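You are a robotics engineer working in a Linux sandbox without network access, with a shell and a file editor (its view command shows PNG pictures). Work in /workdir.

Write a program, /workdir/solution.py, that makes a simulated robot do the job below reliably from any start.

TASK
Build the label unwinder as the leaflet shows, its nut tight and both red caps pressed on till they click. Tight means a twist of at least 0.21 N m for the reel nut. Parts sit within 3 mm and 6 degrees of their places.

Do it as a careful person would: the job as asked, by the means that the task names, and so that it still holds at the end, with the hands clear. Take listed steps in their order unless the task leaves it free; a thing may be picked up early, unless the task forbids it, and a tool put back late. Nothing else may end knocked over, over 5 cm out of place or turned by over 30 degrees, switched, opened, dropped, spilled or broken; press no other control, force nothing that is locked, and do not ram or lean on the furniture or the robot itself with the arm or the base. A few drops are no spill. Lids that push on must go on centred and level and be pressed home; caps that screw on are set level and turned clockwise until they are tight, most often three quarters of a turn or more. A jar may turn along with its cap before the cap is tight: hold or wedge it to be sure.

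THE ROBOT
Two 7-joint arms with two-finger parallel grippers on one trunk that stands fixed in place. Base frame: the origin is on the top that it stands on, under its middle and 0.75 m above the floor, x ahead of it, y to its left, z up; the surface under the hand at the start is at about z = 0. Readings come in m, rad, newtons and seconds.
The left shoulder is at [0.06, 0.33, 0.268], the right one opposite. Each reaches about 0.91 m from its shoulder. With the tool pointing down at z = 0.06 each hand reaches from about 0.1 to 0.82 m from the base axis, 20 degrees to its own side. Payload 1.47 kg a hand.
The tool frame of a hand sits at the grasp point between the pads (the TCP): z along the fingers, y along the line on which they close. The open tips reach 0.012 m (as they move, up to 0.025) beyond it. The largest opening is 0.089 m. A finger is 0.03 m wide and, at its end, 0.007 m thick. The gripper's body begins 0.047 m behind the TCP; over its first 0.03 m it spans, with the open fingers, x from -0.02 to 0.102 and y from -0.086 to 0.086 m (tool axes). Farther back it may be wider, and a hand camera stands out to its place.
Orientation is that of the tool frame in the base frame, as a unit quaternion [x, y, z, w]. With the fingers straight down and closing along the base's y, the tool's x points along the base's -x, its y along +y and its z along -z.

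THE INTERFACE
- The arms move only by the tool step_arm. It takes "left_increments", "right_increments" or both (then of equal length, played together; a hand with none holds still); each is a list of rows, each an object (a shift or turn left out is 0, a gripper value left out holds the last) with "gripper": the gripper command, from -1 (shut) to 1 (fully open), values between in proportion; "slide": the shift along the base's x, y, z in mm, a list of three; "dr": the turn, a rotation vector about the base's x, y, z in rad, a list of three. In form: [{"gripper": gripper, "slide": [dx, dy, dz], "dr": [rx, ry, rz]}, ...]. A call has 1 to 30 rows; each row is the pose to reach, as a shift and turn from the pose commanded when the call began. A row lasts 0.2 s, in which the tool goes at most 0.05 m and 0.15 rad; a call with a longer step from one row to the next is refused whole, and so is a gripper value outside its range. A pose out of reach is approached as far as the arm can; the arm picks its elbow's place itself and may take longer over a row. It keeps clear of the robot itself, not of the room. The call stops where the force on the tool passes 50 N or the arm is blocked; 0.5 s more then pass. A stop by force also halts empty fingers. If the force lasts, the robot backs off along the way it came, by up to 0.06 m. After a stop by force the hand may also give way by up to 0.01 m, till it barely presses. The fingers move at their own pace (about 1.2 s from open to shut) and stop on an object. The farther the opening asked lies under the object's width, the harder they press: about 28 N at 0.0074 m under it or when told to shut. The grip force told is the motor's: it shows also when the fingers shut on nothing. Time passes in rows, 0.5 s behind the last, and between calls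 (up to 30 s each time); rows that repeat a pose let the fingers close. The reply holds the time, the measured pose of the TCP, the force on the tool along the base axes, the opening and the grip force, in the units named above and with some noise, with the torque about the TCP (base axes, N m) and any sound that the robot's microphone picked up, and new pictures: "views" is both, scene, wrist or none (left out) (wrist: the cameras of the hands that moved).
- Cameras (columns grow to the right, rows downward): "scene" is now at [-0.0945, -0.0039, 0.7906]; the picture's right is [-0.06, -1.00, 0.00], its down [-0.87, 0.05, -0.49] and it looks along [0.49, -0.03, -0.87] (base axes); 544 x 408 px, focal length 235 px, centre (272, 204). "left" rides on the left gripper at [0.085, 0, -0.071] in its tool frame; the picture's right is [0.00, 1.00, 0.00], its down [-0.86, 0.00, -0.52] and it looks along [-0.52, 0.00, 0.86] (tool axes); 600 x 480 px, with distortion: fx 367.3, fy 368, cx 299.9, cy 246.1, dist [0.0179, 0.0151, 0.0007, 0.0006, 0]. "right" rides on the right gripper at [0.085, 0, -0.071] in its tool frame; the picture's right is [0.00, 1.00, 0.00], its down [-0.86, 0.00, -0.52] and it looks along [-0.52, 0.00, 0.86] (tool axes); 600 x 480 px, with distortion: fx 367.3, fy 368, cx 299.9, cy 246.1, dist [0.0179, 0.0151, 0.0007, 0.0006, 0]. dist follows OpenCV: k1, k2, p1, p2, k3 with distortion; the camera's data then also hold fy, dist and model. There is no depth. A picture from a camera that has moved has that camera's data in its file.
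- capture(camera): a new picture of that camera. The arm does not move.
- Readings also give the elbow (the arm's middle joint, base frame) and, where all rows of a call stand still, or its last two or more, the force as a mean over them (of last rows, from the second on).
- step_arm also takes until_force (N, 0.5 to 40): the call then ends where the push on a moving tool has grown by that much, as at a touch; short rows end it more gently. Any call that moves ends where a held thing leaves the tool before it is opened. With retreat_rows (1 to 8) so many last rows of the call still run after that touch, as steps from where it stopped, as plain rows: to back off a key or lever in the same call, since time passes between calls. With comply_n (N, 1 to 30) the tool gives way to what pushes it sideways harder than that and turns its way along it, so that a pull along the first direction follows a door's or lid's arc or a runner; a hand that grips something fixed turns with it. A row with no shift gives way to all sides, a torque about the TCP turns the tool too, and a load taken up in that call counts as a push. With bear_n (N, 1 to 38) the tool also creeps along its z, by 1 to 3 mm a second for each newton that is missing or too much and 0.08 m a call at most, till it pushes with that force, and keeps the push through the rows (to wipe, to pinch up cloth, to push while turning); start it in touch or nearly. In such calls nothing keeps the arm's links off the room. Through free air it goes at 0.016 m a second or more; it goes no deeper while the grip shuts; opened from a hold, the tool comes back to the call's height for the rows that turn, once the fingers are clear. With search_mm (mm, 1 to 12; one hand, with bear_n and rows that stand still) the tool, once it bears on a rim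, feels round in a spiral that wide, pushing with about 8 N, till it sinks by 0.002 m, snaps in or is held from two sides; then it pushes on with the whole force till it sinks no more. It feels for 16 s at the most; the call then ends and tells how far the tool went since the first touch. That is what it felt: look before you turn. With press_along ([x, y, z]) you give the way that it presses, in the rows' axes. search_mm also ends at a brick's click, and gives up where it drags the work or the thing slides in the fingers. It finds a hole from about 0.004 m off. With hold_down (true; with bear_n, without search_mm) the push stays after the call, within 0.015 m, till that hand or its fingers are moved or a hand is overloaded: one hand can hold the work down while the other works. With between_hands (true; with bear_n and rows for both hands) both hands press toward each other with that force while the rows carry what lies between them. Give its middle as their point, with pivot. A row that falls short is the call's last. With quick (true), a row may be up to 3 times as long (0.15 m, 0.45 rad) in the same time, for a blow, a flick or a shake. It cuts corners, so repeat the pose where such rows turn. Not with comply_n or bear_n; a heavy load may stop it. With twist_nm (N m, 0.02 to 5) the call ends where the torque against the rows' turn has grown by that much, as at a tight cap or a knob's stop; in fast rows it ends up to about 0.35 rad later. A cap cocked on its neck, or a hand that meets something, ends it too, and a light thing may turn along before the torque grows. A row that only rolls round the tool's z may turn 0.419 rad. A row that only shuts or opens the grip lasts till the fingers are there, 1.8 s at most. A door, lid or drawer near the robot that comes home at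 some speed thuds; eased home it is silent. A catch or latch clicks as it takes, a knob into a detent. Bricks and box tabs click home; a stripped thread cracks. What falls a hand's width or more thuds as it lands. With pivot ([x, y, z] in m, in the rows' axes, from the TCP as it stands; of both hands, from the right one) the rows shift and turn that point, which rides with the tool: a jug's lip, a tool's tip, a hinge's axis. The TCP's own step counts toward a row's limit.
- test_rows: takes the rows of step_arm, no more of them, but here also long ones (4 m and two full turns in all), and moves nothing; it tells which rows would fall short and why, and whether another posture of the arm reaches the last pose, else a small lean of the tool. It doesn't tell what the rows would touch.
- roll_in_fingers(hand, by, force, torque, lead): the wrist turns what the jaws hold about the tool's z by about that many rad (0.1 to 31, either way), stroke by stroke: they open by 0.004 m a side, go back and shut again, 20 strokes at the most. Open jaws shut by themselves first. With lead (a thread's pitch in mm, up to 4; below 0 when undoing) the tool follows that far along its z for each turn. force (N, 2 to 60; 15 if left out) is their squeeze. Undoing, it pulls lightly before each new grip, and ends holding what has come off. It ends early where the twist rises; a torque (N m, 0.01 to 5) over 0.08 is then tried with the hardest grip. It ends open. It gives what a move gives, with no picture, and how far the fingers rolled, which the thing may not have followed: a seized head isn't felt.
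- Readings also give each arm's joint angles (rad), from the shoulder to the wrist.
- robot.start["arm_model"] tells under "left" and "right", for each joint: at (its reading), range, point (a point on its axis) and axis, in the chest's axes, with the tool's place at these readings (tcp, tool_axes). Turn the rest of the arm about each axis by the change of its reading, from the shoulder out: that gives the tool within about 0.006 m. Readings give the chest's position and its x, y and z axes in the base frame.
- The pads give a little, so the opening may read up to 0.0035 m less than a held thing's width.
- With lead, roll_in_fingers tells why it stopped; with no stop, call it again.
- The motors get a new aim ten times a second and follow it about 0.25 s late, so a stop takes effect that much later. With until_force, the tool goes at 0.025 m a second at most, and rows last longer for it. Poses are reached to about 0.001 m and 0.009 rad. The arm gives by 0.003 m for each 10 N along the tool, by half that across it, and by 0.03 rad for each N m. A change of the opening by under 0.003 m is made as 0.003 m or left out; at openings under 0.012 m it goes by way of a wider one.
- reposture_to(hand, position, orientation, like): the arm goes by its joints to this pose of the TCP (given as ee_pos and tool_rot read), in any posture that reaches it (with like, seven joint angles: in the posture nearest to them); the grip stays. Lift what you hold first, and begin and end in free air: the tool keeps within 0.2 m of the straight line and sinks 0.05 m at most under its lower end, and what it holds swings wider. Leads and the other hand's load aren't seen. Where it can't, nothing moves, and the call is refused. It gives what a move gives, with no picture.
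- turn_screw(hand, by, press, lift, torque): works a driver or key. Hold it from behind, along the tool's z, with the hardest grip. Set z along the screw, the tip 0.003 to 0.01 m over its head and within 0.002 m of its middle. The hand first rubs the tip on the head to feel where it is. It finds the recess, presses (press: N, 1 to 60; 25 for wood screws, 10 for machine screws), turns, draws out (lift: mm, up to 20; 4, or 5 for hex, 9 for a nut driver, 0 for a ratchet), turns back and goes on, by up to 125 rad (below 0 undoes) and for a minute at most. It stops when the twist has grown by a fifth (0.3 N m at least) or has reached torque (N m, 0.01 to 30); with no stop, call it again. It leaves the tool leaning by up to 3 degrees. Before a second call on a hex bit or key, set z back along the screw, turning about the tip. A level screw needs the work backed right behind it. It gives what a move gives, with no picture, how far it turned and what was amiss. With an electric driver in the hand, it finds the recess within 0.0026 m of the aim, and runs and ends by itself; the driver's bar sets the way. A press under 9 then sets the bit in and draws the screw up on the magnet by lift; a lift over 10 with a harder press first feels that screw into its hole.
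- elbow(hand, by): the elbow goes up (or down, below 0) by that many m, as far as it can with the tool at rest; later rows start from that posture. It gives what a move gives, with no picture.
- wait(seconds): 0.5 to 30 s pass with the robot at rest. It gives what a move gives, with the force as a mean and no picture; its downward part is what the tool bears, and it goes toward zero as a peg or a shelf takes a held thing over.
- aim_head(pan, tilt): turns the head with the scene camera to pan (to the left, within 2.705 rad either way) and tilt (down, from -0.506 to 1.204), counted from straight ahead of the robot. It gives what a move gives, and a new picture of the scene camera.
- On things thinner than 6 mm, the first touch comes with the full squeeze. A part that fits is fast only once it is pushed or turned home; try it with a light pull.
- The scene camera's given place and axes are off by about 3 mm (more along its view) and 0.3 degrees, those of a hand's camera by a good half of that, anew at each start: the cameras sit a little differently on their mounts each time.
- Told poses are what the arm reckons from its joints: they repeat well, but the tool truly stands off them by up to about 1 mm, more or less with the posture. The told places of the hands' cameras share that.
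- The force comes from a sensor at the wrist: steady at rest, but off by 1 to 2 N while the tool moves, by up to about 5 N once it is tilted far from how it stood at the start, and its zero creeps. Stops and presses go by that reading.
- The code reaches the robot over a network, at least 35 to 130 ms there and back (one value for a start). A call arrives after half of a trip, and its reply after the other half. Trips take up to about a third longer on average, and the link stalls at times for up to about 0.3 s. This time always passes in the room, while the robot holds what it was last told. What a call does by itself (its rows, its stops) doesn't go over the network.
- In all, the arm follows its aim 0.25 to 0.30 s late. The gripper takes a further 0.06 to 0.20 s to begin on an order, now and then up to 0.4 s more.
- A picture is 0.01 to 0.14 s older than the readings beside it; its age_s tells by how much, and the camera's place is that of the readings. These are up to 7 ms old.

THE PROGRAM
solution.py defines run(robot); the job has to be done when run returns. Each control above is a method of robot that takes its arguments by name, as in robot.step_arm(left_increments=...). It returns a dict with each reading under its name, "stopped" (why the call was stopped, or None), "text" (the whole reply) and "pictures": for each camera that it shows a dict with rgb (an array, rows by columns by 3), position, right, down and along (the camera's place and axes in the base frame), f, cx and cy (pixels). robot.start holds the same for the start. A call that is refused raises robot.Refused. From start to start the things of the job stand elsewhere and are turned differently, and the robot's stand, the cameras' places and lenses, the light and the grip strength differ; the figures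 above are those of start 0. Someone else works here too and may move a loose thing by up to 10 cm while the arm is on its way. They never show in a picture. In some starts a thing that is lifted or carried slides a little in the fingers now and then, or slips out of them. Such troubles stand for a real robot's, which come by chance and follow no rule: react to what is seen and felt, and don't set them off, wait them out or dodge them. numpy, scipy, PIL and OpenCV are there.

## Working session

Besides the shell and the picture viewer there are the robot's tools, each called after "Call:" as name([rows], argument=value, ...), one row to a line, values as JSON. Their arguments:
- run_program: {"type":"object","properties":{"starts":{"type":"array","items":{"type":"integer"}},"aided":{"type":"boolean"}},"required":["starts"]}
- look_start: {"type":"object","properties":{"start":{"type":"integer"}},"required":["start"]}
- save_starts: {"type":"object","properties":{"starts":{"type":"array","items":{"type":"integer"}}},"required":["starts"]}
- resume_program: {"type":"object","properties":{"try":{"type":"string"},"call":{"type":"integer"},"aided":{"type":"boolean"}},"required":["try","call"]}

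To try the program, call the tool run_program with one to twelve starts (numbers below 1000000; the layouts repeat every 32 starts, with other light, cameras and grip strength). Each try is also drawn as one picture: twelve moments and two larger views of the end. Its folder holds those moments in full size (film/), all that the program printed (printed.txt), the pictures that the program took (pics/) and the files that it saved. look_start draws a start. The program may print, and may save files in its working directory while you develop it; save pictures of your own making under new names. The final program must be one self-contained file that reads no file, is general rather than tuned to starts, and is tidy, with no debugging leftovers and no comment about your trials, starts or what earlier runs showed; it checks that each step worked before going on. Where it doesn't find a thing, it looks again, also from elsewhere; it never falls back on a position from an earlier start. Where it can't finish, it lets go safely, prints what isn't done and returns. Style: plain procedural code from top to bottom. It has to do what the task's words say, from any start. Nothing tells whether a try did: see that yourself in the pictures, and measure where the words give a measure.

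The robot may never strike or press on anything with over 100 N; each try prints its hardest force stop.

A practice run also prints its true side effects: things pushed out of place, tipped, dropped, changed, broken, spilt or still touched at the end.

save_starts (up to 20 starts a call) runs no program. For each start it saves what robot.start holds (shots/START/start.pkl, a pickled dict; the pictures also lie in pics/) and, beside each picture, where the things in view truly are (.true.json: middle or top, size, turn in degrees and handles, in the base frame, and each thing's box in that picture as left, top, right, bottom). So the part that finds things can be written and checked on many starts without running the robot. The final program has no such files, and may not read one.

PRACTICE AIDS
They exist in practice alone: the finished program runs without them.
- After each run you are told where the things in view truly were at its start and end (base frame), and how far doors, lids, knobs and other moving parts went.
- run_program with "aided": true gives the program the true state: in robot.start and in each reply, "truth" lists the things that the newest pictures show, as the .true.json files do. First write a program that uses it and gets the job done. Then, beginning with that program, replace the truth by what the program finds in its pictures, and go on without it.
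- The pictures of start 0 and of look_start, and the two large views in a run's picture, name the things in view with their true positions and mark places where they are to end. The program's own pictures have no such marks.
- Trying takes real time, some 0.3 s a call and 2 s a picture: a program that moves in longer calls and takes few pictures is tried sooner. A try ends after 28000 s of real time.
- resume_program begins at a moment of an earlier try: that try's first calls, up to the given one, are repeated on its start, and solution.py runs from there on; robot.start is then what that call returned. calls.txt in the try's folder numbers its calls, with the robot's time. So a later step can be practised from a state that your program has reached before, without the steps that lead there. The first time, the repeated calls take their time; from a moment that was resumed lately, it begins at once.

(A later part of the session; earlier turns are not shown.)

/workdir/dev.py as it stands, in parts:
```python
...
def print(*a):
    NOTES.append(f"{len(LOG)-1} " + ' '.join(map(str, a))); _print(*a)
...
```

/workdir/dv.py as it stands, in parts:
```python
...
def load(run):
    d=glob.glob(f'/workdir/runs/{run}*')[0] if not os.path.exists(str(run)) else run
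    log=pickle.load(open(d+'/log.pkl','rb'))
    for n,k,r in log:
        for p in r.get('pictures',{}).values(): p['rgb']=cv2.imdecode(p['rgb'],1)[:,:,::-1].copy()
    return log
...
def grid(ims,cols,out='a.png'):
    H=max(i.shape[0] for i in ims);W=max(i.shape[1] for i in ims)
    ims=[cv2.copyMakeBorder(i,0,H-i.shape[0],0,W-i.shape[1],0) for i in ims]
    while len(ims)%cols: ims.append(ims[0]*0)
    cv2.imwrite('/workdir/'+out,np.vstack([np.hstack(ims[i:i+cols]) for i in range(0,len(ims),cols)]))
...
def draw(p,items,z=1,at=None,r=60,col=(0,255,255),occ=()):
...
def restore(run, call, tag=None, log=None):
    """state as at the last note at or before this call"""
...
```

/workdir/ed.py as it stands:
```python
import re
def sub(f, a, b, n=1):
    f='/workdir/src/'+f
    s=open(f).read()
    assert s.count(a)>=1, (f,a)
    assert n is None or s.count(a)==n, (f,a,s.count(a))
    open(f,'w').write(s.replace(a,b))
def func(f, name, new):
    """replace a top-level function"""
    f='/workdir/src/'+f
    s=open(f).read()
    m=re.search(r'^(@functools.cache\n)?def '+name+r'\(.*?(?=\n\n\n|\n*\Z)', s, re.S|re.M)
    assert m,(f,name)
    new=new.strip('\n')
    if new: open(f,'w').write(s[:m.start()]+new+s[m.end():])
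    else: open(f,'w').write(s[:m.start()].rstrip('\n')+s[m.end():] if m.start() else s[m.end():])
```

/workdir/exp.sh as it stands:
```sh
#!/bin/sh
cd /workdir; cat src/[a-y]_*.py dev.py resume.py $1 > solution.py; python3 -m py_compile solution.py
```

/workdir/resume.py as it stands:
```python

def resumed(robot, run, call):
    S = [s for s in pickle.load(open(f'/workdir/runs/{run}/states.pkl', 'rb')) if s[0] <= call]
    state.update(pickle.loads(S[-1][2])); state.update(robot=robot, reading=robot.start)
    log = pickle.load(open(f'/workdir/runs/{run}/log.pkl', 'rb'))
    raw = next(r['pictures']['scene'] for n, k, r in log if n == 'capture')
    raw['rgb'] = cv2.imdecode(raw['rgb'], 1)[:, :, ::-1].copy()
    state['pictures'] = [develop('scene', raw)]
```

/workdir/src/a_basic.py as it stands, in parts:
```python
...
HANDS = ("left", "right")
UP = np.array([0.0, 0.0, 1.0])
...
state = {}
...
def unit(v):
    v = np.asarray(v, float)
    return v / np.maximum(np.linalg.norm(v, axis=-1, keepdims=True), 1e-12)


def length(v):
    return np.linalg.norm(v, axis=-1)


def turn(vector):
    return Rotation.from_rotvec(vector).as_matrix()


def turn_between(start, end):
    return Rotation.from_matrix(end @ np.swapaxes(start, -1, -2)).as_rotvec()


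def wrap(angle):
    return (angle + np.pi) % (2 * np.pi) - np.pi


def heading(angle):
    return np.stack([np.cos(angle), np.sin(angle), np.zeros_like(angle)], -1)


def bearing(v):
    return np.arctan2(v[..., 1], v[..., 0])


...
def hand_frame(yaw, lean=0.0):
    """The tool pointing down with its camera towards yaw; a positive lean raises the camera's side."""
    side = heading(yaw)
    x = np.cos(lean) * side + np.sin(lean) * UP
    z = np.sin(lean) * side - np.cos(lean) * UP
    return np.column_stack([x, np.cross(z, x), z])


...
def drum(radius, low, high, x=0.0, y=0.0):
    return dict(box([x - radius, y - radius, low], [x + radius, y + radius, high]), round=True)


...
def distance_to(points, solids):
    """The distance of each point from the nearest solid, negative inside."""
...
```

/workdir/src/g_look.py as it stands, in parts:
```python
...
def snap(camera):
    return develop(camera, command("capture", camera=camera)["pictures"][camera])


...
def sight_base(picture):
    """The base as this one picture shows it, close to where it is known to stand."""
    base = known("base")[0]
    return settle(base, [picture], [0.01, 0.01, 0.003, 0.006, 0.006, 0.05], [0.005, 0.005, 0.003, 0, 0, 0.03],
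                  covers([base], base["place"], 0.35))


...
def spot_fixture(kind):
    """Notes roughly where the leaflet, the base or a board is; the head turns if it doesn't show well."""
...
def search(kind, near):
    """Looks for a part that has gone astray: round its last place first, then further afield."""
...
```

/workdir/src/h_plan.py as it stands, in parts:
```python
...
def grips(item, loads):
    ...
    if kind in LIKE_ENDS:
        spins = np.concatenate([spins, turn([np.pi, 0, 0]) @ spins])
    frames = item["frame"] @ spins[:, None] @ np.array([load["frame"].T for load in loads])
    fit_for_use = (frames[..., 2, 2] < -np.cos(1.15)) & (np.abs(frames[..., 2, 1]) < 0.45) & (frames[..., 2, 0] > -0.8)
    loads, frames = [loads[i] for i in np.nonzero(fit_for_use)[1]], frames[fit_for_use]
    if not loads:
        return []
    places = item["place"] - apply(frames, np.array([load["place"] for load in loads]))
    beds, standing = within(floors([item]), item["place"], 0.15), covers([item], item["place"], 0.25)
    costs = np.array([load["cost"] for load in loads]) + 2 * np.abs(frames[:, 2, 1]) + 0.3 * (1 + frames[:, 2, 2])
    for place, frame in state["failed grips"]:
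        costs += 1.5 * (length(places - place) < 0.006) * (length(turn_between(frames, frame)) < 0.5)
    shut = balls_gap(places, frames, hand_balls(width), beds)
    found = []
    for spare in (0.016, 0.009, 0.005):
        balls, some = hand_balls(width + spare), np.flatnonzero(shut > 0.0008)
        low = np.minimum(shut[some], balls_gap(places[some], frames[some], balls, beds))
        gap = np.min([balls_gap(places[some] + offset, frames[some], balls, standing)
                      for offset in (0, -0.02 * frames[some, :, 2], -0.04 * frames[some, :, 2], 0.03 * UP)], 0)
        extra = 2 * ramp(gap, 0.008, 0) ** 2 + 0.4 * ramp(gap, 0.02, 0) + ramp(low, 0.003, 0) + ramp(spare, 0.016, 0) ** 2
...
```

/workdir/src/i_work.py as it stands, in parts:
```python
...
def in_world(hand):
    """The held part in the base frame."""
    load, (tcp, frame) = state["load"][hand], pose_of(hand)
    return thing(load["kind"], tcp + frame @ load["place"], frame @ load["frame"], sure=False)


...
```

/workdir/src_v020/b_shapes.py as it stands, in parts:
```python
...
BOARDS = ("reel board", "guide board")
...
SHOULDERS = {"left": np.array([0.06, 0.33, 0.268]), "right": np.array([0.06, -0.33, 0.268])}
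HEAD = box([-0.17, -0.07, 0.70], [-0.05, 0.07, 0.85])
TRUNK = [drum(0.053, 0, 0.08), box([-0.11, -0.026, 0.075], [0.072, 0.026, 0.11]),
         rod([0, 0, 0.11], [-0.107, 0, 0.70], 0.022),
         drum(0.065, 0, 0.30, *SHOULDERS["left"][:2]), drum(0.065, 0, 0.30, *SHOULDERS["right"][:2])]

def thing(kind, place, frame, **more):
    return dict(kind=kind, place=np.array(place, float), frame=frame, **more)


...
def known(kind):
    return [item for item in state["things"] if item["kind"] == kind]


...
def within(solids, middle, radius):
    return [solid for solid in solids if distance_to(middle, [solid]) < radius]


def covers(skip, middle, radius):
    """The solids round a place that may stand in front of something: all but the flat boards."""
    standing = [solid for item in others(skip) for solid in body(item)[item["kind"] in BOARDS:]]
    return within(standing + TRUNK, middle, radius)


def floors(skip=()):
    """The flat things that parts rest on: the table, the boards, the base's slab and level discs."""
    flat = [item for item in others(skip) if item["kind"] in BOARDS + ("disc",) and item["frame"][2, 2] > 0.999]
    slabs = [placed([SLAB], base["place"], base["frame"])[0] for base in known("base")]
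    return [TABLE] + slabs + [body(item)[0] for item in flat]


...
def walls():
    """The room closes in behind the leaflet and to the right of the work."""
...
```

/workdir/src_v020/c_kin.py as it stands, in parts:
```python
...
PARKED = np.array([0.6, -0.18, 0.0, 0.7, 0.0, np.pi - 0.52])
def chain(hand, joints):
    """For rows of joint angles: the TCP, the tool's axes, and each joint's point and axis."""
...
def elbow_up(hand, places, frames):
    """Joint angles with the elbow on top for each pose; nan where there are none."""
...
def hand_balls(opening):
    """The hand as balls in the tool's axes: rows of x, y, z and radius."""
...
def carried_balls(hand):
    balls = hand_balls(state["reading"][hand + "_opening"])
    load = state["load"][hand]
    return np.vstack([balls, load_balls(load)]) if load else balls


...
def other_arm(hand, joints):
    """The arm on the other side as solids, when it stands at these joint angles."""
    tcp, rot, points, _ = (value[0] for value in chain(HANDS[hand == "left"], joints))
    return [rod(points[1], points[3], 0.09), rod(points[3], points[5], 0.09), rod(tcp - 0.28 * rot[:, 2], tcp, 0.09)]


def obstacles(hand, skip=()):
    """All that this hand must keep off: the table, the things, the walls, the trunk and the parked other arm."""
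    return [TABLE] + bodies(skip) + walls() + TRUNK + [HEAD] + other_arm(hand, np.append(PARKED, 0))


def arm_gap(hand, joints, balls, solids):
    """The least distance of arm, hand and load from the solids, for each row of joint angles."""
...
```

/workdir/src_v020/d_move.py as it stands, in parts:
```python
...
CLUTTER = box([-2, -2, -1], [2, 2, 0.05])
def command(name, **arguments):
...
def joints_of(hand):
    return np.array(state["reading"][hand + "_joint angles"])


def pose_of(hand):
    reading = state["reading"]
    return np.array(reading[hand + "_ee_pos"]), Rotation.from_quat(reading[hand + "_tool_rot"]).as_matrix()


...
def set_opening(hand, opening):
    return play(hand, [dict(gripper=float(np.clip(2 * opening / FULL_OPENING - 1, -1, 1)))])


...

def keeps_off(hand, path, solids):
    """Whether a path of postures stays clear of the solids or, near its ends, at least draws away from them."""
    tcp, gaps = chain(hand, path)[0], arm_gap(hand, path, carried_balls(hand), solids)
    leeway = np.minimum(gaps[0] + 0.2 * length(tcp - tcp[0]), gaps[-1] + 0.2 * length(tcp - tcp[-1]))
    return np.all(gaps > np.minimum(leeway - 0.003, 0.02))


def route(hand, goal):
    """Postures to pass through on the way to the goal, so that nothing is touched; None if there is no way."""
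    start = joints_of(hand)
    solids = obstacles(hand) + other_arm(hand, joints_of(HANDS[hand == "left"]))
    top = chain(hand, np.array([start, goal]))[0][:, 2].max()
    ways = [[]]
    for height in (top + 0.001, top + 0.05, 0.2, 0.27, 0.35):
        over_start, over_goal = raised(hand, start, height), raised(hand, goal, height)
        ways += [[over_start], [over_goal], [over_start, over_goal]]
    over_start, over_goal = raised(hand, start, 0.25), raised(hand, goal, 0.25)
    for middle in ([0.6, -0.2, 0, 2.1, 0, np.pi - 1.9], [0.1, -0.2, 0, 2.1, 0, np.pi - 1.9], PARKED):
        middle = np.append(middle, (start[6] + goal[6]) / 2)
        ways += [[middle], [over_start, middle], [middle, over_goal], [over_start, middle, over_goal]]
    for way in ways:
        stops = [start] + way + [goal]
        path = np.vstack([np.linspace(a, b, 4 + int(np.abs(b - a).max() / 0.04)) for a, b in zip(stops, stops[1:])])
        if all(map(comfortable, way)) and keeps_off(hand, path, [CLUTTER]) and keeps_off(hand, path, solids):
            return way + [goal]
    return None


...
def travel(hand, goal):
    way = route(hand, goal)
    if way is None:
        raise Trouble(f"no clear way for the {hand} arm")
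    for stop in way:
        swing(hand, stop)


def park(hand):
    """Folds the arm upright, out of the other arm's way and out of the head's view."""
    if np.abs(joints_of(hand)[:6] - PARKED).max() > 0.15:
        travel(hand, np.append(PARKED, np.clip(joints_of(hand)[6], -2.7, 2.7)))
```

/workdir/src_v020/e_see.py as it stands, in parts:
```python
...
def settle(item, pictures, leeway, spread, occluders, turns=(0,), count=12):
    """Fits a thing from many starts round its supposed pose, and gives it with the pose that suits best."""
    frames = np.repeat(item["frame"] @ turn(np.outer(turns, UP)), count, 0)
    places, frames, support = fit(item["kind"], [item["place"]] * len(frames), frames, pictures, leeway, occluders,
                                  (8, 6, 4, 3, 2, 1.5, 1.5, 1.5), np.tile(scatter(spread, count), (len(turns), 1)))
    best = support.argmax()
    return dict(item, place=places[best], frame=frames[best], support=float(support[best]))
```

View /workdir/a.png

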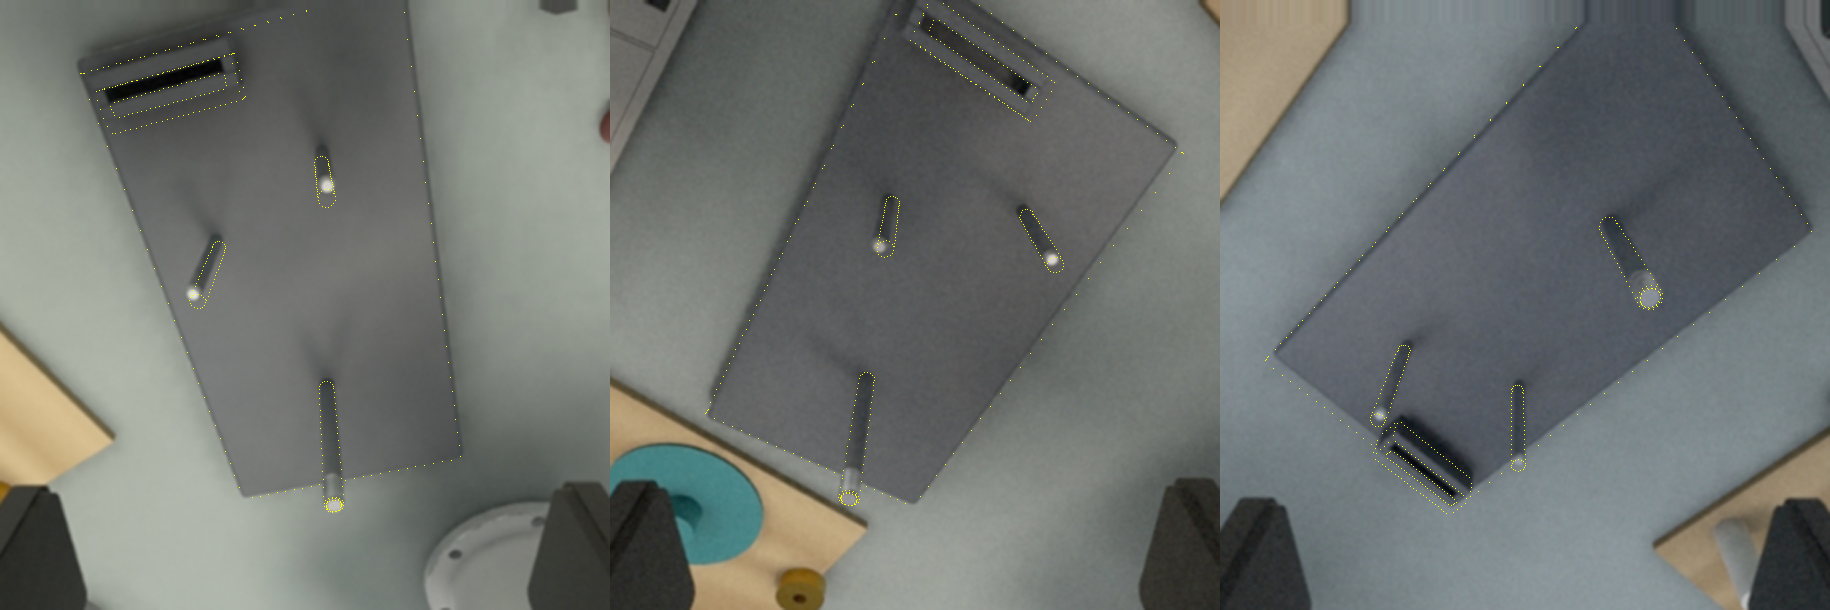

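```bash
cd /workdir && export OMP_NUM_THREADS=1 OPENBLAS_NUM_THREADS=1 && cat > u1.py <<'E'
from dv import *
import time
R=[]
for d in sorted(glob.glob('runs/021_start*')):
    run=d.split('/')[1]; calls=[int(l.split()[0]) for l in open(d+'/notes.txt') if ' find base ' in l][:2]; log=None
    for call in calls:
        log,pic=restore(run,call,'find base',log)
        for i in [i for i in range(call+1) if log[i][0]=='capture'][-3:]:
            p=pic(i); base=known('base')[0]; cov=covers([base],base['place'],.35); r=[]
            for sp,n in ((.005,12),(.008,24),(.008,48),(.01,80)):
                t0=time.time(); r.append(settle(base,[p],[0.01, 0.01, 0.003, 0.006, 0.006, 0.05],[sp,sp,.003,0,0,.02],cov,count=n)['support'])
            R.append(r)
R=np.array(R); print(len(R),time.time()-t0); print(R[R.min(1)<R.max(1)-.03].round(2)); print(np.sort(R.max(1))[:10])
E
python3 u1.py; awk '$1>=159 && $1<=182 || $1>=225 && $1<=256' runs/021_start108/notes.txt | cut -c1-180
```

```text
66 0.9385569095611572
[[0.52 0.75 0.75 0.75]
 [0.52 0.74 0.74 0.74]
 [0.5  0.79 0.79 0.79]
 [0.67 0.81 0.81 0.81]
 [0.54 0.74 0.74 0.74]
 [0.59 0.78 0.78 0.78]
 [0.56 0.79 0.79 0.79]
 [0.45 0.7  0.7  0.71]]
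[0.6859 0.6932 0.6992 0.7011 0.7067 0.707  0.7085 0.7095 0.7184 0.7252]
159 confirm 0.8109 0.8049 [ 0.3 -0.4 -0.4] 139
159 plan roller [ 257.  -404.6    9.4] ax[0.02, 1.0, 0.0] s=0.87 right False -110 [ 0.  0. 24.] 0.036 6.568
164 hover roller s=0.88 d=[ 0.1  0.4 -0.2] rot=[-0.1  0.  -0. ]
167 grip right [-0.  -0.6 -0.4] 0.0185 None
170 load roller s=0.78 d=[-0.4  0.7 -0.3] rot=[0.  0.1 0. ]
170 set down [330.8 264.7  44.6] 69.82 0 1.436
172 HEARD thud
172 Trying again: the right arm did not get through: stopped (right hand): the held thing left the tool; the commanded pose is now the measured one.
178 spot roller [337.1 206.9  17.5] ax[-0.6, 0.8, 0.01] s=0.80
182 inspect roller [337.  206.8  17.6] ax[-0.61, 0.79, 0.0] s=0.82
182 plan roller [337.  206.8  17.6] ax[-0.61, 0.79, 0.0] s=0.82 left False 65 [ 0.  0. 24.] 0.036 4.792
225 confirm 0.8965 0.715 [0.1 0.6 1.6] 138.9
225 plan roller [ 146.1 -275.2    9.8] ax[0.84, -0.55, 0.0] s=0.78 left False 65 [ 8.  0. 22.] 0.029 6.98
228 hover roller s=0.73 d=[-0.5 -0.6 -0.4] rot=[-0.  -0.   0.1]
230 grip left [ 18.3 -10.8  46.3] 0.0289 None
232 Trying again: the fingers did not get round the roller.
237 inspect roller [ 145.9 -275.4    9.5] ax[-0.84, 0.55, 0.0] s=0.80
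237 plan roller [ 145.9 -275.4    9.5] ax[-0.84, 0.55, 0.0] s=0.80 left False -110 [11.  0. 22.] 0.025 8.159
240 hover roller s=0.82 d=[-0.5  0.3 -0.1] rot=[-0.  -0.1 -0. ]
242 grip left [ 7.3  0.3 16.8] 0.0248 None
244 Trying again: the fingers did not get round the roller.
249 inspect roller [ 145.9 -275.5    9.4] ax[-0.84, 0.55, 0.0] s=0.81
249 plan roller [ 145.9 -275.5    9.4] ax[-0.84, 0.55, 0.0] s=0.81 left False 75 [-2.5  0.  25.6] 0.025 8.474
252 hover roller s=0.79 d=[-0.4  0.1 -0.1] rot=[-0.  -0.  -0.1]
254 grip left [3.  1.2 8.9] 0.0248 None
256 Trying again: the fingers did not get round the roller.
```

```bash
cd /workdir && export OMP_NUM_THREADS=1 OPENBLAS_NUM_THREADS=1 && python3 - <<'E'
from ed import *
sub('g_look.py','''[0.005, 0.005, 0.003, 0, 0, 0.03],
                  covers([base], base["place"], 0.35))''','''[0.008, 0.008, 0.003, 0, 0, 0.02],
                  covers([base], base["place"], 0.35), count=40)''')
E
cat > u1.py <<'E'
from dv import *
log,pic=restore('021_start108',230)
for l in open('runs/021_start108/notes.txt'):
    if ' grip ' in l and int(l.split()[0])>=230:
        i=int(l.split()[0]); r=log[i][2]; state['reading']=r; p,F=pose_of('left'); B=hand_balls(.03); d=distance_to(p+B[:,:3]@F.T,TRUNK[-1:])-B[:,3]
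        tcp,rot,pts,_=chain('left',joints_of('left')); fore=np.linspace(pts[0,3],pts[0,5],9)
        print(i,l.split('[')[1][:18],str(r['stopped'])[:60],'z',F[:,2].round(2),'x',F[:,0].round(2),joints_of('left').round(2),'gap',d.min().round(3),d.argmin(),distance_to(fore,TRUNK[:3]).min().round(3),distance_to(fore,other_arm('left',joints_of('right'))+TRUNK[-1:]).min().round(3))
print(log[230][2]['text'][:500]); print(joints_of('right'))
grid([draw(pic(i),known('roller')) for i in (3,228,240)],3)
E
python3 u1.py
```

```text
230  18.3 -10.8  46.3] None z [-0.35  0.23 -0.91] x [ 0.76 -0.49 -0.42] [1.29 1.06 0.02 0.84 0.26 1.58 0.67] gap 0.018 14 0.169 0.091
242  7.3  0.3 16.8] 0. None z [-0.42 -0.01 -0.91] x [ 0.74 -0.59 -0.34] [1.24 0.76 0.04 1.49 0.45 1.06 0.39] gap 0.016 14 0.187 0.117
254 3.  1.2 8.9] 0.024 None z [-0.36 -0.07 -0.93] x [ 0.77 -0.59 -0.25] [1.25 0.74 0.06 1.56 0.43 0.93 0.4 ] gap 0.017 11 0.183 0.114
267  19.  -11.7  45.7] None z [-0.35  0.24 -0.91] x [ 0.76 -0.5  -0.42] [1.28 1.07 0.04 0.82 0.25 1.59 0.68] gap 0.018 14 0.17 0.093
279  6.4  0.  13.3] 0. None z [-0.42 -0.02 -0.91] x [ 0.74 -0.59 -0.33] [1.25 0.76 0.04 1.5  0.46 1.04 0.39] gap 0.015 14 0.185 0.116
291 4.  0.7 8.9] 0.024 None z [-0.35 -0.07 -0.93] x [ 0.77 -0.59 -0.25] [1.26 0.74 0.04 1.56 0.42 0.93 0.41] gap 0.017 11 0.181 0.113
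304  18.1 -11.3  44.2] None z [-0.35  0.23 -0.91] x [ 0.76 -0.5  -0.42] [1.28 1.06 0.04 0.84 0.25 1.57 0.68] gap 0.017 14 0.17 0.092
316  6.3  0.5 14.4] 0. None z [-0.42 -0.01 -0.91] x [ 0.73 -0.59 -0.33] [1.25 0.76 0.04 1.5  0.45 1.05 0.39] gap 0.015 14 0.186 0.116
328 4.2 0.6 9.7] 0.024 None z [-0.35 -0.06 -0.93] x [ 0.77 -0.59 -0.25] [1.26 0.74 0.04 1.55 0.42 0.94 0.41] gap 0.018 11 0.181 0.113
clock: 614.4
left_ee_pos: [0.1657, -0.2877, 0.0794]
left_tool_rot: [0.936, -0.278, -0.207, -0.063]
left_force: [0.5, 0.0, -0.1]
left_moment: [0.0, 0.09, 0.02]
left_opening: 0.0289
left_finger_force: 0.1
left_joint angles: [1.286, 1.061, 0.016, 0.838, 0.265, 1.581, 0.674]
left_elbow: [0.1381, 0.0601, 0.365]
left hand out of reach, approached as far as the arm can: row 1 (row 1: the arm would meet the robot's body; short by 0.026 m and 0.0 rad)
right_ee_pos: [0.2071, -0.2293, 0.6548]
right_tool_ro
[ 0.517 -0.178  0.047  0.696  0.016  2.623  2.173]
```

View /workdir/a.png

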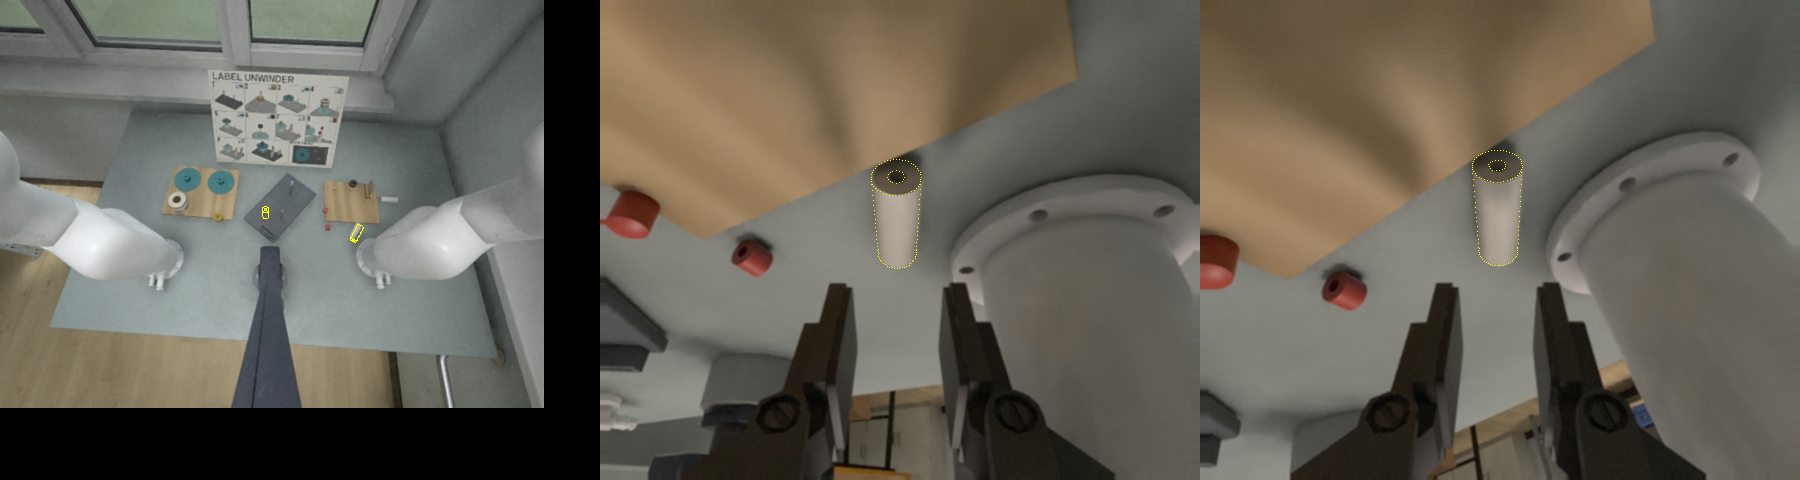

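```bash
cd /workdir && cat > e4.py <<'E'

def _run(robot):
    state.update({"robot": robot, "reading": robot.start, "arm_model": robot.start["arm_model"], "chest": np.array(robot.start["chest position"]), "things": [], "load": dict.fromkeys(HANDS), "mount": {}, "table colour": {}, "active": "right", "failed grips": [], "last seen": {}, "clicked": False})
    for hand in HANDS: park(hand)
    state["pictures"] = [snap("scene")]
    for kind in ("leaflet", "base") + BOARDS: spot_fixture(kind)
    out = []
    for hand, centre, ang, r0, openings, leans in (('left', SHOULDERS['right'], .9, .2, (.025, .08), (0, .4)), ('left', np.zeros(3), -.3, .25, (.025,), (0,.4)), ('right', SHOULDERS['right'], .6, .24, (.025,), (.5, .7))):
        park(HANDS[hand == 'left'])
        c = centre * [1, 1, 0]; d = heading(ang)
        q = elbow_up(hand, c + d * (r0 + .06) + .2 * UP, hand_frame(np.pi))[0]
        q[6] = 0; travel(hand, q)
        for opening in openings:
            set_opening(hand, opening)
            now, F0 = pose_of(hand)
            for lean in leans:
                for yaw in np.arange(-5, 6) * np.pi / 6:
                    F1 = turn(yaw * UP) @ F0
                    F = turn(lean * np.cross(UP, d)) @ F1
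                    P = [(now, F1), (c + d * r0 + .03 * UP, F)] + [(c + d * r + .03 * UP, F) for r in np.linspace(r0, .06, 28)]
                    r = command('test_rows', **{hand + '_increments': [dict(slide=(1000 * (p - now)).tolist(), dr=turn_between(F0, f).tolist()) for p, f in P]})
                    out.append((hand, c, opening, lean, yaw, P, r['text']))
    pickle.dump(out, open('probe.pkl', 'wb'))
    for hand in HANDS: park(hand)
E
./exp.sh e4.py
```

```text
(no output)
```

Call:
run_program(starts=[108], aided=true)

```text
start 108: the program ran to its end; ended at 37 s after 100 calls; force stops 0; side effects: none; picture: runs/022_start108/film.png
truly, at the start (base frame, m): unwinder base middle [0.235, -0.036, 0.054], turned 139.0 degrees; reel disc middle [0.341, 0.291, 0.019], turned -96.0 degrees; reel disc middle [0.329, 0.171, 0.019], turned -96.0 degrees; pickup label roll middle [0.244, 0.3, 0.029], turned -96.0 degrees; brass bush middle [0.196, 0.17, 0.014], turned -83.0 degrees; guide roller middle [0.257, -0.405, 0.009], turned 179.0 degrees; guide roller middle [0.146, -0.275, 0.009], turned 57.0 degrees; peel plate middle [0.288, -0.338, 0.038], turned -94.0 degrees; reel nut middle [0.316, -0.29, 0.016], turned 176.0 degrees; pin cap middle [0.217, -0.185, 0.016], turned 86.0 degrees; unwinder leaflet middle [0.499, -0.022, 0.133], turned -94.0 degrees; guide board middle [0.253, -0.275, 0.012], turned -94.0 degrees
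truly, at the end (base frame, m): unwinder base middle [0.235, -0.036, 0.054], turned 139.0 degrees; reel disc middle [0.341, 0.291, 0.019], turned -96.0 degrees; reel disc middle [0.329, 0.171, 0.019], turned -96.0 degrees; pickup label roll middle [0.244, 0.3, 0.029], turned -96.0 degrees; brass bush middle [0.196, 0.17, 0.014], turned -83.0 degrees; guide roller middle [0.257, -0.405, 0.009], turned 179.0 degrees; guide roller middle [0.146, -0.275, 0.009], turned 57.0 degrees; peel plate middle [0.288, -0.338, 0.038], turned -94.0 degrees; reel nut middle [0.316, -0.29, 0.016], turned 176.0 degrees; pin cap middle [0.217, -0.185, 0.016], turned 86.0 degrees; pin cap middle [0.158, -0.188, 0.008], turned 84.0 degrees
```

```bash
cd /workdir && python3 -c "
import pickle
o=pickle.load(open('runs/022_start108/probe.pkl','rb'));print(len(o));print(o[0][-1][:900]);print(o[-1][-1][:500])"
```

```text
88
left hand would fall short: row 15, 16, 17, 18, 19, 20, 21, 22, 23, 24, 25, 26, 27, 28, 29, 30 (row 15: the arm would meet the robot's body; short by 0.005 m and 0.0 rad; no clear posture reaches the last pose from here)
right hand would fall short: row 24, 25, 26, 27, 28, 29, 30 (row 24: the arm would meet the robot's body; short by 0.009 m and 0.0 rad; no clear posture reaches the last pose from here)
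```

```bash
cd /workdir && cat > u1.py <<'E'
from dv import *
import re,itertools
o=pickle.load(open('runs/022_start108/probe.pkl','rb'))
for key,G in itertools.groupby(o,lambda x:(x[0],tuple(x[1][:2].tolist()),x[2],x[3])):
    s=[]
    for h,c,op,lean,yaw,P,t in G:
        m=re.search(r'\(row (\d+): ([^;]*); short by ([\d.]+)',t)
        if not m: s.append('--'); continue
        k=int(m[1])-1; p,F=P[k]; d=unit((p-c)*[1,1,0]); p=p+d*float(m[3]); B=hand_balls(op); g=distance_to(p+B[:,:3]@F.T,TRUNK)-B[:,3]
        a=np.degrees(wrap(bearing(F[:,0])-bearing(d)))
        s.append(f"{a:.0f}:"+(f"r{length((p-c)[:2])*1000:.0f} g{g.min()*1000:.0f} z{B[g.argmin(),2]*1000:.0f}" if k>2 else f'row{k}')+('' if 'body' in m[2] else '!'))
    print(key,' | '.join(s))
E
python3 u1.py
```

```text
('left', (0.06, -0.33), 0.025, 0) 88:r143 g15 z-63 | 118:r137 g17 z-63 | 148:r146 g-2 z-74 | 178:r175 g4 z-74 | -152:r161 g7 z-74 | -122:r129 g9 z-247 | -92:r142 g14 z-63 | -62:r137 g17 z-63 | -32:r118 g-2 z-247 | -2:r123 g3 z-247 | 28:r123 g3 z-247
('left', (0.06, -0.33), 0.025, 0.4) 88:r118 g18 z-63 | 116:r115 g19 z24 | 146:r106 g-7 z-74 | 178:r133 g-2 z-74 | -150:r120 g1 z-74 | -120:r103 g7 z24 | -92:r119 g19 z-63 | -64:r115 g19 z24 | -34:r101 g6 z24 | -2:r94 g6 z24 | 30:r96 g2 z24
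('left', (0.06, -0.33), 0.08, 0) 88:r160 g10 z-82 | 118:r151 g14 z-82 | 148:r146 g-2 z-74 | 178:r175 g4 z-74 | -152:r161 g7 z-74 | -122:r129 g-1 z-82 | -92:r160 g10 z-82 | -62:r151 g14 z-82 | -32:r118 g-2 z-247 | -2:r123 g3 z-247 | 28:r123 g3 z-247
('left', (0.06, -0.33), 0.08, 0.4) 88:r130 g15 z0 | 116:r129 g14 z15 | 146:r115 g1 z-74 | 178:r133 g-2 z-74 | -150:r120 g1 z-74 | -120:r123 g10 z15 | -92:r130 g15 z0 | -64:r129 g14 z15 | -34:r115 g16 z15 | -2:r89 g14 z15 | 30:r97 g3 z15
('left', (0.0, 0.0), 0.025, 0) 166:r120 g-32 z-74 | -164:r125 g-16 z-74 | -134:r84 g-30 z-69 | -104:r96 g-32 z-63 | -74:r95 g-20 z-69 | -44:r83 g-19 z-100 | -14:r75 g-22 z-69 | 16:r75 g-22 z-69 | 46:r84 g-30 z-69 | 76:r96 g-32 z-63 | 106:r95 g-20 z-69
('left', (0.0, 0.0), 0.025, 0.4) 165:r74 g-23 z-72 | -162:r75 g-19 z-72 | -131:r81 g-8 z-45 | -103:r85 g-19 z-63 | -75:r85 g-13 z-69 | -46:r81 g-3 z24 | -15:r74 g-4 z24 | 18:r75 g-4 z24 | 49:r81 g-8 z-45 | 77:r85 g-19 z-63 | 105:r85 g-13 z-69
('right', (0.06, -0.33), 0.025, 0.5) -147:r110 g2 z-74 | -117:r108 g10 z24 | -90:r112 g18 z9 | -63:r111 g13 z24 | -33:r106 g10 z24 | 0:r97 g9 z24 | 33:r103 g7 z24 | 63:r109 g11 z24 | 90:r112 g18 z9 | 117:r111 g13 z24 | 147:r106 g-1 z-74
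('right', (0.06, -0.33), 0.025, 0.7) -143:r107 g10 z24 | -114:r111 g12 z24 | -90:r113 g18 z21 | -66:r112 g13 z24 | -37:r109 g12 z24 | 0:r99 g8 z24 | 37:r107 g10 z24 | 66:r111 g12 z24 | 90:r113 g18 z21 | 114:r112 g13 z24 | 143:r109 g12 z24
```

```bash
cd /workdir && export OMP_NUM_THREADS=1 OPENBLAS_NUM_THREADS=1 && python3 - <<'E'
from ed import *
sub('b_shapes.py','''

def thing(kind''','''
# The robot lets no hand come as close as this to the feet of its arms.
KEEP_OUT = [drum(0.084, 0, 0.15, *shoulder[:2]) for shoulder in SHOULDERS.values()]


def thing(kind''')
s=open('src/b_shapes.py').read().replace('''][:2])]

# The robot lets''','''][:2])]
# The robot lets''');open('src/b_shapes.py','w').write(s)
sub('c_kin.py','walls() + TRUNK + [HEAD]','walls() + TRUNK + KEEP_OUT + [HEAD]')
sub('h_plan.py','''    beds, standing = within(floors([item]), item["place"], 0.15), covers([item], item["place"], 0.25)
''','''    beds, standing = within(floors([item]), item["place"], 0.15), covers([item], item["place"], 0.25) + KEEP_OUT
''')
sub('h_plan.py','costs += 1.5 * (length(places - place) < 0.006)','costs += 2.5 * (length(places - place) < 0.008)')
E
awk '$1>=69' runs/021_start125/notes.txt | cut -c1-170 | head -52; cat > u1.py <<'E'
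from dv import *
log,pic=restore('021_start125',178)
q=joints_of('left'); print(q,pose_of('left')[0],joints_of('right'))
S=obstacles('left')
print([(i,round(float(g),3)) for i,s in enumerate(S) for g in arm_gap('left',q,carried_balls('left'),[s]) if g<.03],len(S))
P=np.linspace(q,np.append(PARKED,q[6]),15); print(arm_gap('left',P,carried_balls('left'),S))
for i in range(160,178): print(i,log[i][0],np.round(log[i][2].get('left_joint angles',[]),2))
E
python3 u1.py
```

```text
69 confirm 0.7391 0.7679 [-0.2 -0.4  0.8] -9.609
69 plan roll [88.1 59.  29. ] ax[0.0, 0.0, 1.0] s=0.81 left True 0 [ 0.  0. 24.] 0.072 0.5206
73 hover roll s=0.78 d=[0.8 0.  0.3] rot=[-0.  0. -0.]
73 ends roll 2.171 0
76 grip left [ 0.5  0.4 -0.3] 0.0561 None
79 load roll s=0.72 d=[ 0.2  0.2 -0.4] rot=[ 0. -0.  0.]
79 Trying again: the left hand cannot bring the roll to its place.
79 set down [249.8   0.4  52.3] 0.01666 0 0.1265
89 ends roll 4.713 0
89 inspect roll [249.9  -0.1  29. ] ax[0.0, -0.0, 1.0] s=0.74
89 plan roll [249.9  -0.1  29. ] ax[0.0, -0.0, 1.0] s=0.74 left True 0 [ 0.  0. 20.] 0.072 0.00228
92 hover roll s=0.73 d=[-0.   0.3  0.1] rot=[0.  0.1 0. ]
92 ends roll 2.836 0
95 grip left [ 0.1 -0.4  0.4] 0.0543 None
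98 load roll s=0.68 d=[-0.   0.4 -0.9] rot=[-0.  -0.2 -0. ]
100 load roll s=0.67 d=[-0.1 -0.5  0.2] rot=[ 0.  -0.1  0. ]
100 base base s=0.76 d=[ 0.  -0.1  0.1] rot=[-0.  -0.1  0. ]
105 left 0.001558 [-0.2 -0.6 76.4] [0.1, -0.1, 0.8]
108 confirm 0.7841 0.7711 [ 0.4 -0.4  1. ] -9.594
108 plan disc [170.5 113.4  18.5] ax[0.0, -0.0, 1.0] s=0.86 left False -20 [ 4.5  0.  21.4] 0.04 3.407
111 hover disc s=0.82 d=[-0.4  0.6  0.3] rot=[-0.1 -0.1  0. ]
114 grip left [ 0.6 -0.4 -0.2] 0.024 None
117 load disc s=0.72 d=[-0.2  0.1 -0.2] rot=[-0.1  0.1  0. ]
117 set down [200.1  21.2  39.8] -20 0 0.2437
127 inspect disc [200.4  24.3  18.5] ax[-0.0, 0.0, 1.0] s=0.76
127 plan disc [200.4  24.3  18.5] ax[-0.0, 0.0, 1.0] s=0.76 left True 0 [ 0.  0. 24.] 0.04 0.1005
130 hover disc s=0.73 d=[-0.1 -0.3  0. ] rot=[ 0.1 -0.1  0. ]
133 grip left [-0.5  0.2 -0.2] 0.0235 None
136 load disc s=0.64 d=[-0.2  0.4 -0.5] rot=[-0.1  0.1  0. ]
137 Trying again: the left arm did not get through: stopped (left hand): the held thing left the tool; the commanded pose is now the measured one.
141 spot disc [212.6 -28.6  18.5] ax[-0.0, 0.0, 1.0] s=0.78
141 plan disc [212.6 -28.6  18.5] ax[-0.0, 0.0, 1.0] s=0.78 left True 0 [ 0.  0. 24.] 0.04 0.1217
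144 hover disc s=0.79 d=[-0.3  0.   0.2] rot=[-0. -0. -0.]
147 grip left [-0.4  0.3 -0.6] 0.0235 None
150 load disc s=0.77 d=[ 0.1 -0.1 -0.1] rot=[ 0.1  0.2 -0. ]
151 Trying again: the left arm did not get through: stopped (left hand): the held thing left the tool; the commanded pose is now the measured one.
155 spot disc [ 179.1 -133.4   29.8] ax[-0.14, 0.22, 0.97] s=0.73
159 inspect disc [ 178.8 -134.2   30.6] ax[-0.14, 0.22, 0.97] s=0.69
159 plan disc [ 178.8 -134.2   30.6] ax[-0.14, 0.22, 0.97] s=0.69 left True 0 [ 0.  0. 24.] 0.04 0.1585
162 hover disc s=0.76 d=[-0.   0.3 -0.2] rot=[-0.1 -0.  -0.1]
165 grip left [-0.1  0.  -0.7] 0.0231 None
168 load disc s=0.66 d=[-0.2 -0.2 -0. ] rot=[ 0.1  0.3 -0. ]
171 load disc s=0.63 d=[-0.1  0.3  0.2] rot=[ 0.  0. -0.]
171 base base s=0.76 d=[-0.1 -0.   0. ] rot=[-0.1 -0.1 -0.1]
175 left 0.001362 [ 0.9 -0.  34.6] [0.3, -0.1, 0.1]
178 confirm 0.611 0.7761 [-0.3 -0.2  0.3] -9.654
178 Trying again: no clear way for the left arm.
178 Trying again: no clear way for the left arm.
178 Trying again: no clear way for the left arm.
178 Trying again: no clear way for the left arm.
178 Trying again: no clear way for the left arm.
178 Trying again: no clear way for the left arm.
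[ 1.26   0.382  0.017  1.724 -0.01   1.04  -0.199] [ 0.2254 -0.2119  0.1653] [ 0.714 -0.182 -0.061  0.702 -0.024  2.621 -0.236]
[] 40
[0.037  0.0773 0.09   0.0536 0.0226 0.0213 0.0481 0.0783 0.1094 0.1167 0.1087 0.1055 0.1076 0.1149 0.1275]
160 reposture_to [ 1.33  0.02  0.02  2.48 -0.23  0.4   0.54]
161 step_arm [ 1.33  0.02  0.02  2.48 -0.23  0.4   0.54]
162 capture []
163 step_arm [ 1.32  0.14  0.01  2.46 -0.28  0.3   0.58]
164 step_arm [ 1.32  0.22 -0.01  2.44 -0.31  0.25  0.61]
165 step_arm [ 1.32  0.22 -0.    2.44 -0.31  0.24  0.59]
166 step_arm [ 1.3   0.14  0.02  2.44 -0.26  0.32  0.55]
167 step_arm [ 1.29  0.06  0.05  2.43 -0.2   0.42  0.5 ]
168 capture []
169 reposture_to [ 1.28 -0.09  0.07  2.35 -0.13  0.63  0.43]
170 reposture_to [ 1.22  0.21  0.04  1.92 -0.02  1.02 -0.21]
171 capture []
172 step_arm [ 1.27  0.39  0.    1.74  0.01  1.02 -0.21]
173 step_arm [ 1.27  0.41  0.    1.74  0.    1.   -0.2 ]
174 step_arm [ 1.27  0.44  0.    1.78 -0.    0.93 -0.2 ]
175 step_arm [ 1.27  0.46  0.01  1.78 -0.01  0.91 -0.2 ]
176 step_arm [ 1.27  0.46  0.01  1.79 -0.01  0.9  -0.2 ]
177 step_arm [ 1.26  0.38  0.02  1.72 -0.01  1.04 -0.2 ]
```

```bash
cd /workdir && export OMP_NUM_THREADS=1 OPENBLAS_NUM_THREADS=1 && cat > u1.py <<'E'
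from dv import *
log,pic=restore('021_start125',178)
q=joints_of('left'); S=obstacles('left')+other_arm('left',joints_of('right')); g=np.append(PARKED,q[6])
print(route('left',g))
for m in ([0.6, -0.2, 0, 2.1, 0, np.pi - 1.9,0], [0.1, -0.2, 0, 2.1, 0, np.pi - 1.9,0]):
    P=np.vstack([np.linspace(q,m,8),np.linspace(m,g,8)]); G=np.array([arm_gap('left',P,carried_balls('left'),[s]) for s in S]); print(G.min(0).round(3),G.argmin(0)-len(S))
E
python3 u1.py
```

```text
None
[0.037 0.061 0.11  0.142 0.115 0.083 0.05  0.024 0.024 0.023 0.028 0.038 0.054 0.075 0.1   0.128] [-39 -39 -37 -37 -42 -16 -16 -16 -16 -16 -16 -16 -16 -16 -16 -16]
[ 0.037  0.085  0.111  0.053 -0.007 -0.069 -0.124 -0.162 -0.162 -0.14  -0.106 -0.062 -0.012  0.042  0.086  0.128] [-39 -40 -42 -42 -16 -16 -16 -16 -16 -16 -16 -16 -16 -16 -16 -16]
```

```bash
cd /workdir && export OMP_NUM_THREADS=1 OPENBLAS_NUM_THREADS=1 && python3 - <<'E'
from ed import *
func('d_move.py','keeps_off','''
def keeps_off(hand, path, solids, margin=0.02):
    """Whether a path of postures stays clear of the solids or, near its ends, at least draws away from them."""
    tcp, gaps = chain(hand, path)[0], arm_gap(hand, path, carried_balls(hand), solids)
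    leeway = np.minimum(gaps[0] + 10 * margin * length(tcp - tcp[0]), gaps[-1] + 10 * margin * length(tcp - tcp[-1]))
    return np.all(gaps > np.minimum(leeway - 0.003, margin))
''')
sub('d_move.py','''    for middle in ([0.6, -0.2, 0, 2.1, 0, np.pi - 1.9], [0.1, -0.2, 0, 2.1, 0, np.pi - 1.9], PARKED):
        middle = np.append(middle, (start[6] + goal[6]) / 2)
''','''    for bend, pan in itertools.product((2.1, 1.4, 0.7), (0.6, 0.9, 0.2)):
        middle = np.array([pan, -0.2, 0, bend, 0, np.pi + 0.2 - bend, (start[6] + goal[6]) / 2])
''')
sub('d_move.py','''    for way in ways:
''','''    for margin, way in itertools.product((0.02, 0.008), ways):
''')
sub('d_move.py','''keeps_off(hand, path, [CLUTTER]) and keeps_off(hand, path, solids):''','''all(keeps_off(hand, path, some, margin) for some in ([CLUTTER], solids)):''')
E
python3 u1.py | head -2; awk '$1>=250' runs/021_start101/notes.txt | cut -c1-150 | grep -v ' left 0.0[0-9]* .*\[-*0\.[0-9], -*0\.[0-9], -*0' | head -60
```

```text
[array([ 0.9   , -0.2   ,  0.    ,  2.1   ,  0.    ,  1.2416, -0.199 ]), array([ 0.6   , -0.18  ,  0.    ,  0.7   ,  0.    ,  2.6216, -0.199 ])]
[0.037 0.061 0.11  0.142 0.115 0.083 0.05  0.024 0.024 0.023 0.028 0.038 0.054 0.075 0.1   0.128] [-39 -39 -37 -37 -42 -16 -16 -16 -16 -16 -16 -16 -16 -16 -16 -16]
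250 confirm 0.9308 0.9382 [-0.1  0.3  0. ] -43.03
250 plan plate [ 588.1 -290.4   38. ] ax[0.0, 0.0, 1.0] s=0.00 right True 0 [-0.   0.  30.4] 0.02 0.1274
253 hover plate s=0.77 d=[ 0.4 -0.8 -0. ] rot=[0.2 0.1 0.5]
256 grip right [ 0.3 -0.1 -0.3] 0.004 None
259 slid plate s=0.66 d=[ 6.2  0.5 -5.3] rot=[-0.2 -9.1  0.3]
259 load plate s=0.66 d=[ 6.2  0.5 -5.3] rot=[-0.2 -9.1  0.3]
261 load plate s=0.73 d=[-0.2  0.2  0.1] rot=[ 0.3 -0.  -0.3]
261 base base s=0.82 d=[0.9 0.5 1.5] rot=[-0.   0.1 -0.2]
267 search [ 2.4 -1.7 11.2] 
268 left 0.007614 [ 2.5 -1.3 11.9] [1.1, -0.7, 0.0]
270 left 0.007114 [ 2.4 -1.2 12.4] [-0.2, -1.1, 0.9]
271 search [ 2.2  0.3 12.8] 
272 left 0.006814 [ 2.1  0.3 12.7] [2.7, 2.5, -1.2]
273 search [ 4.   0.7 14.8] 
274 Trying again: the plate did not go on.
276 load plate s=0.71 d=[-0.6  0.1  0.1] rot=[ 0.2  0.1 -0.2]
276 base base s=0.81 d=[ 0.1 -0.   1.7] rot=[ 0.  0. -0.]
282 search [ 1.   1.6 13.5] ): it sank and bears again, or is held from two sides; the commanded p
286 search [ 3.   1.3 14.8] 
288 search [ 3.5 -0.1 15.3] 
289 Trying again: the plate did not go on.
291 load plate s=0.74 d=[-0.1  0.1 -0.1] rot=[-0.  -0.  -0.1]
291 base base s=0.80 d=[-0.4 -0.9 -0.4] rot=[-0.   0.1  0.3]
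297 search [ 2.2  1.5 12.4] ): it sank and bears again, or is held from two sides; the commanded p
301 search [ 1.1  0.1 11.9] ): it sank and bears again, or is held from two sides; the commanded p
303 search [ 2.1  0.6 12.5] 
304 Trying again: the plate did not go on.
304 set down [203.6  66.8  61.8] 9.104 0 0.2366
315 inspect plate [201.9  70.6  38. ] ax[0.0, 0.0, 1.0] s=0.73
315 plan plate [201.9  70.6  38. ] ax[0.0, 0.0, 1.0] s=0.73 right True 0 [-0.   0.  30.4] 0.02 0.09348
318 hover plate s=0.79 d=[-0.7 -0.4  0.1] rot=[-0.1  0.2  0.5]
321 grip right [ 0.1  0.3 -0.3] 0.004 None
324 load plate s=0.62 d=[ 0.7  0.  -0.5] rot=[-0.2 -0.2 -0.1]
327 load plate s=0.70 d=[-1.  -0.1 -0.1] rot=[ 0.2  0.4 -0.2]
327 base base s=0.90 d=[-0.8 -0.1  0.2] rot=[ 0.   0.  -0.1]
333 search [-0.5 -0.6 17.6] ): it sank and bears again, or is held from two sides; the commanded p
334 left 0.00129 [-1.  -0.6 17.7] [0.3, 0.2, 1.9]
337 confirm 0.702 0.6923 [ 0.8  0.2 -1. ] -42.76
337 The unwinder is built.
real 2386s cpu 47s
```

```bash
cd /workdir && export OMP_NUM_THREADS=1 OPENBLAS_NUM_THREADS=1 && grep -h ' slid \| load plate' runs/021*/notes.txt | cut -c1-100; cat > u1.py <<'E'
from dv import *
ims=[]
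for run,call in (('021_start101',261),('021_start101',327),('021_start98',269)):
    log,pic=restore(run,call); p=pic(call); p['clear'][:]=1; it=in_world('right')
    ims+=[draw(p,[],2,it['place'],130)[:,130:390],draw(p,[it],2,it['place'],130)[:,130:390]]
grid(ims,6)
E
python3 u1.py
```

```text
269 load plate s=0.62 d=[-0.3  1.3  0. ] rot=[ 0.3 -0.1 -0.2]
271 slid plate s=0.64 d=[ 7.4  0.3 -4.9] rot=[  0.1 -11.   -0.4]
271 load plate s=0.55 d=[ 1.9  0.4 -1. ] rot=[ 0.3  0.5 -0. ]
259 slid plate s=0.66 d=[ 6.2  0.5 -5.3] rot=[-0.2 -9.1  0.3]
259 load plate s=0.66 d=[ 6.2  0.5 -5.3] rot=[-0.2 -9.1  0.3]
261 load plate s=0.73 d=[-0.2  0.2  0.1] rot=[ 0.3 -0.  -0.3]
276 load plate s=0.71 d=[-0.6  0.1  0.1] rot=[ 0.2  0.1 -0.2]
291 load plate s=0.74 d=[-0.1  0.1 -0.1] rot=[-0.  -0.  -0.1]
324 load plate s=0.62 d=[ 0.7  0.  -0.5] rot=[-0.2 -0.2 -0.1]
327 load plate s=0.70 d=[-1.  -0.1 -0.1] rot=[ 0.2  0.4 -0.2]
271 slid plate s=0.54 d=[ 5.  -0.3  3. ] rot=[  0.4 -15.5  -0.3]
271 load plate s=0.52 d=[-0.1 -0.2  0.2] rot=[ 0.2 -0.1  0. ]
273 slid plate s=0.55 d=[-4.5  0.2  6.8] rot=[-0.3  2.1  0.3]
273 load plate s=0.53 d=[-0.3  0.1 -0.3] rot=[-0.1 -0.2  0.1]
421 load plate s=0.62 d=[ 0.   0.9 -0.6] rot=[ 0.3 -0.   0.1]
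423 load plate s=0.62 d=[0.1 0.6 0.3] rot=[-0.1 -0.  -0.1]
365 load plate s=0.57 d=[-0.1  0.5 -0.1] rot=[ 0.2  0.  -0.1]
367 load plate s=0.59 d=[ 4.3 -0.6  0.2] rot=[ 0.1  0.  -0.1]
312 load plate s=0.59 d=[-0.   0.6  0.4] rot=[ 0.2 -0.  -0.1]
314 load plate s=0.69 d=[-0.3 -0.2 -0. ] rot=[0.3 0.5 0.1]
267 load plate s=0.66 d=[ 0.3  0.1 -0.4] rot=[ 0.5  0.3 -0.2]
269 load plate s=0.68 d=[-1.  -0.3  0.2] rot=[ 0.1  0.4 -0.3]
```

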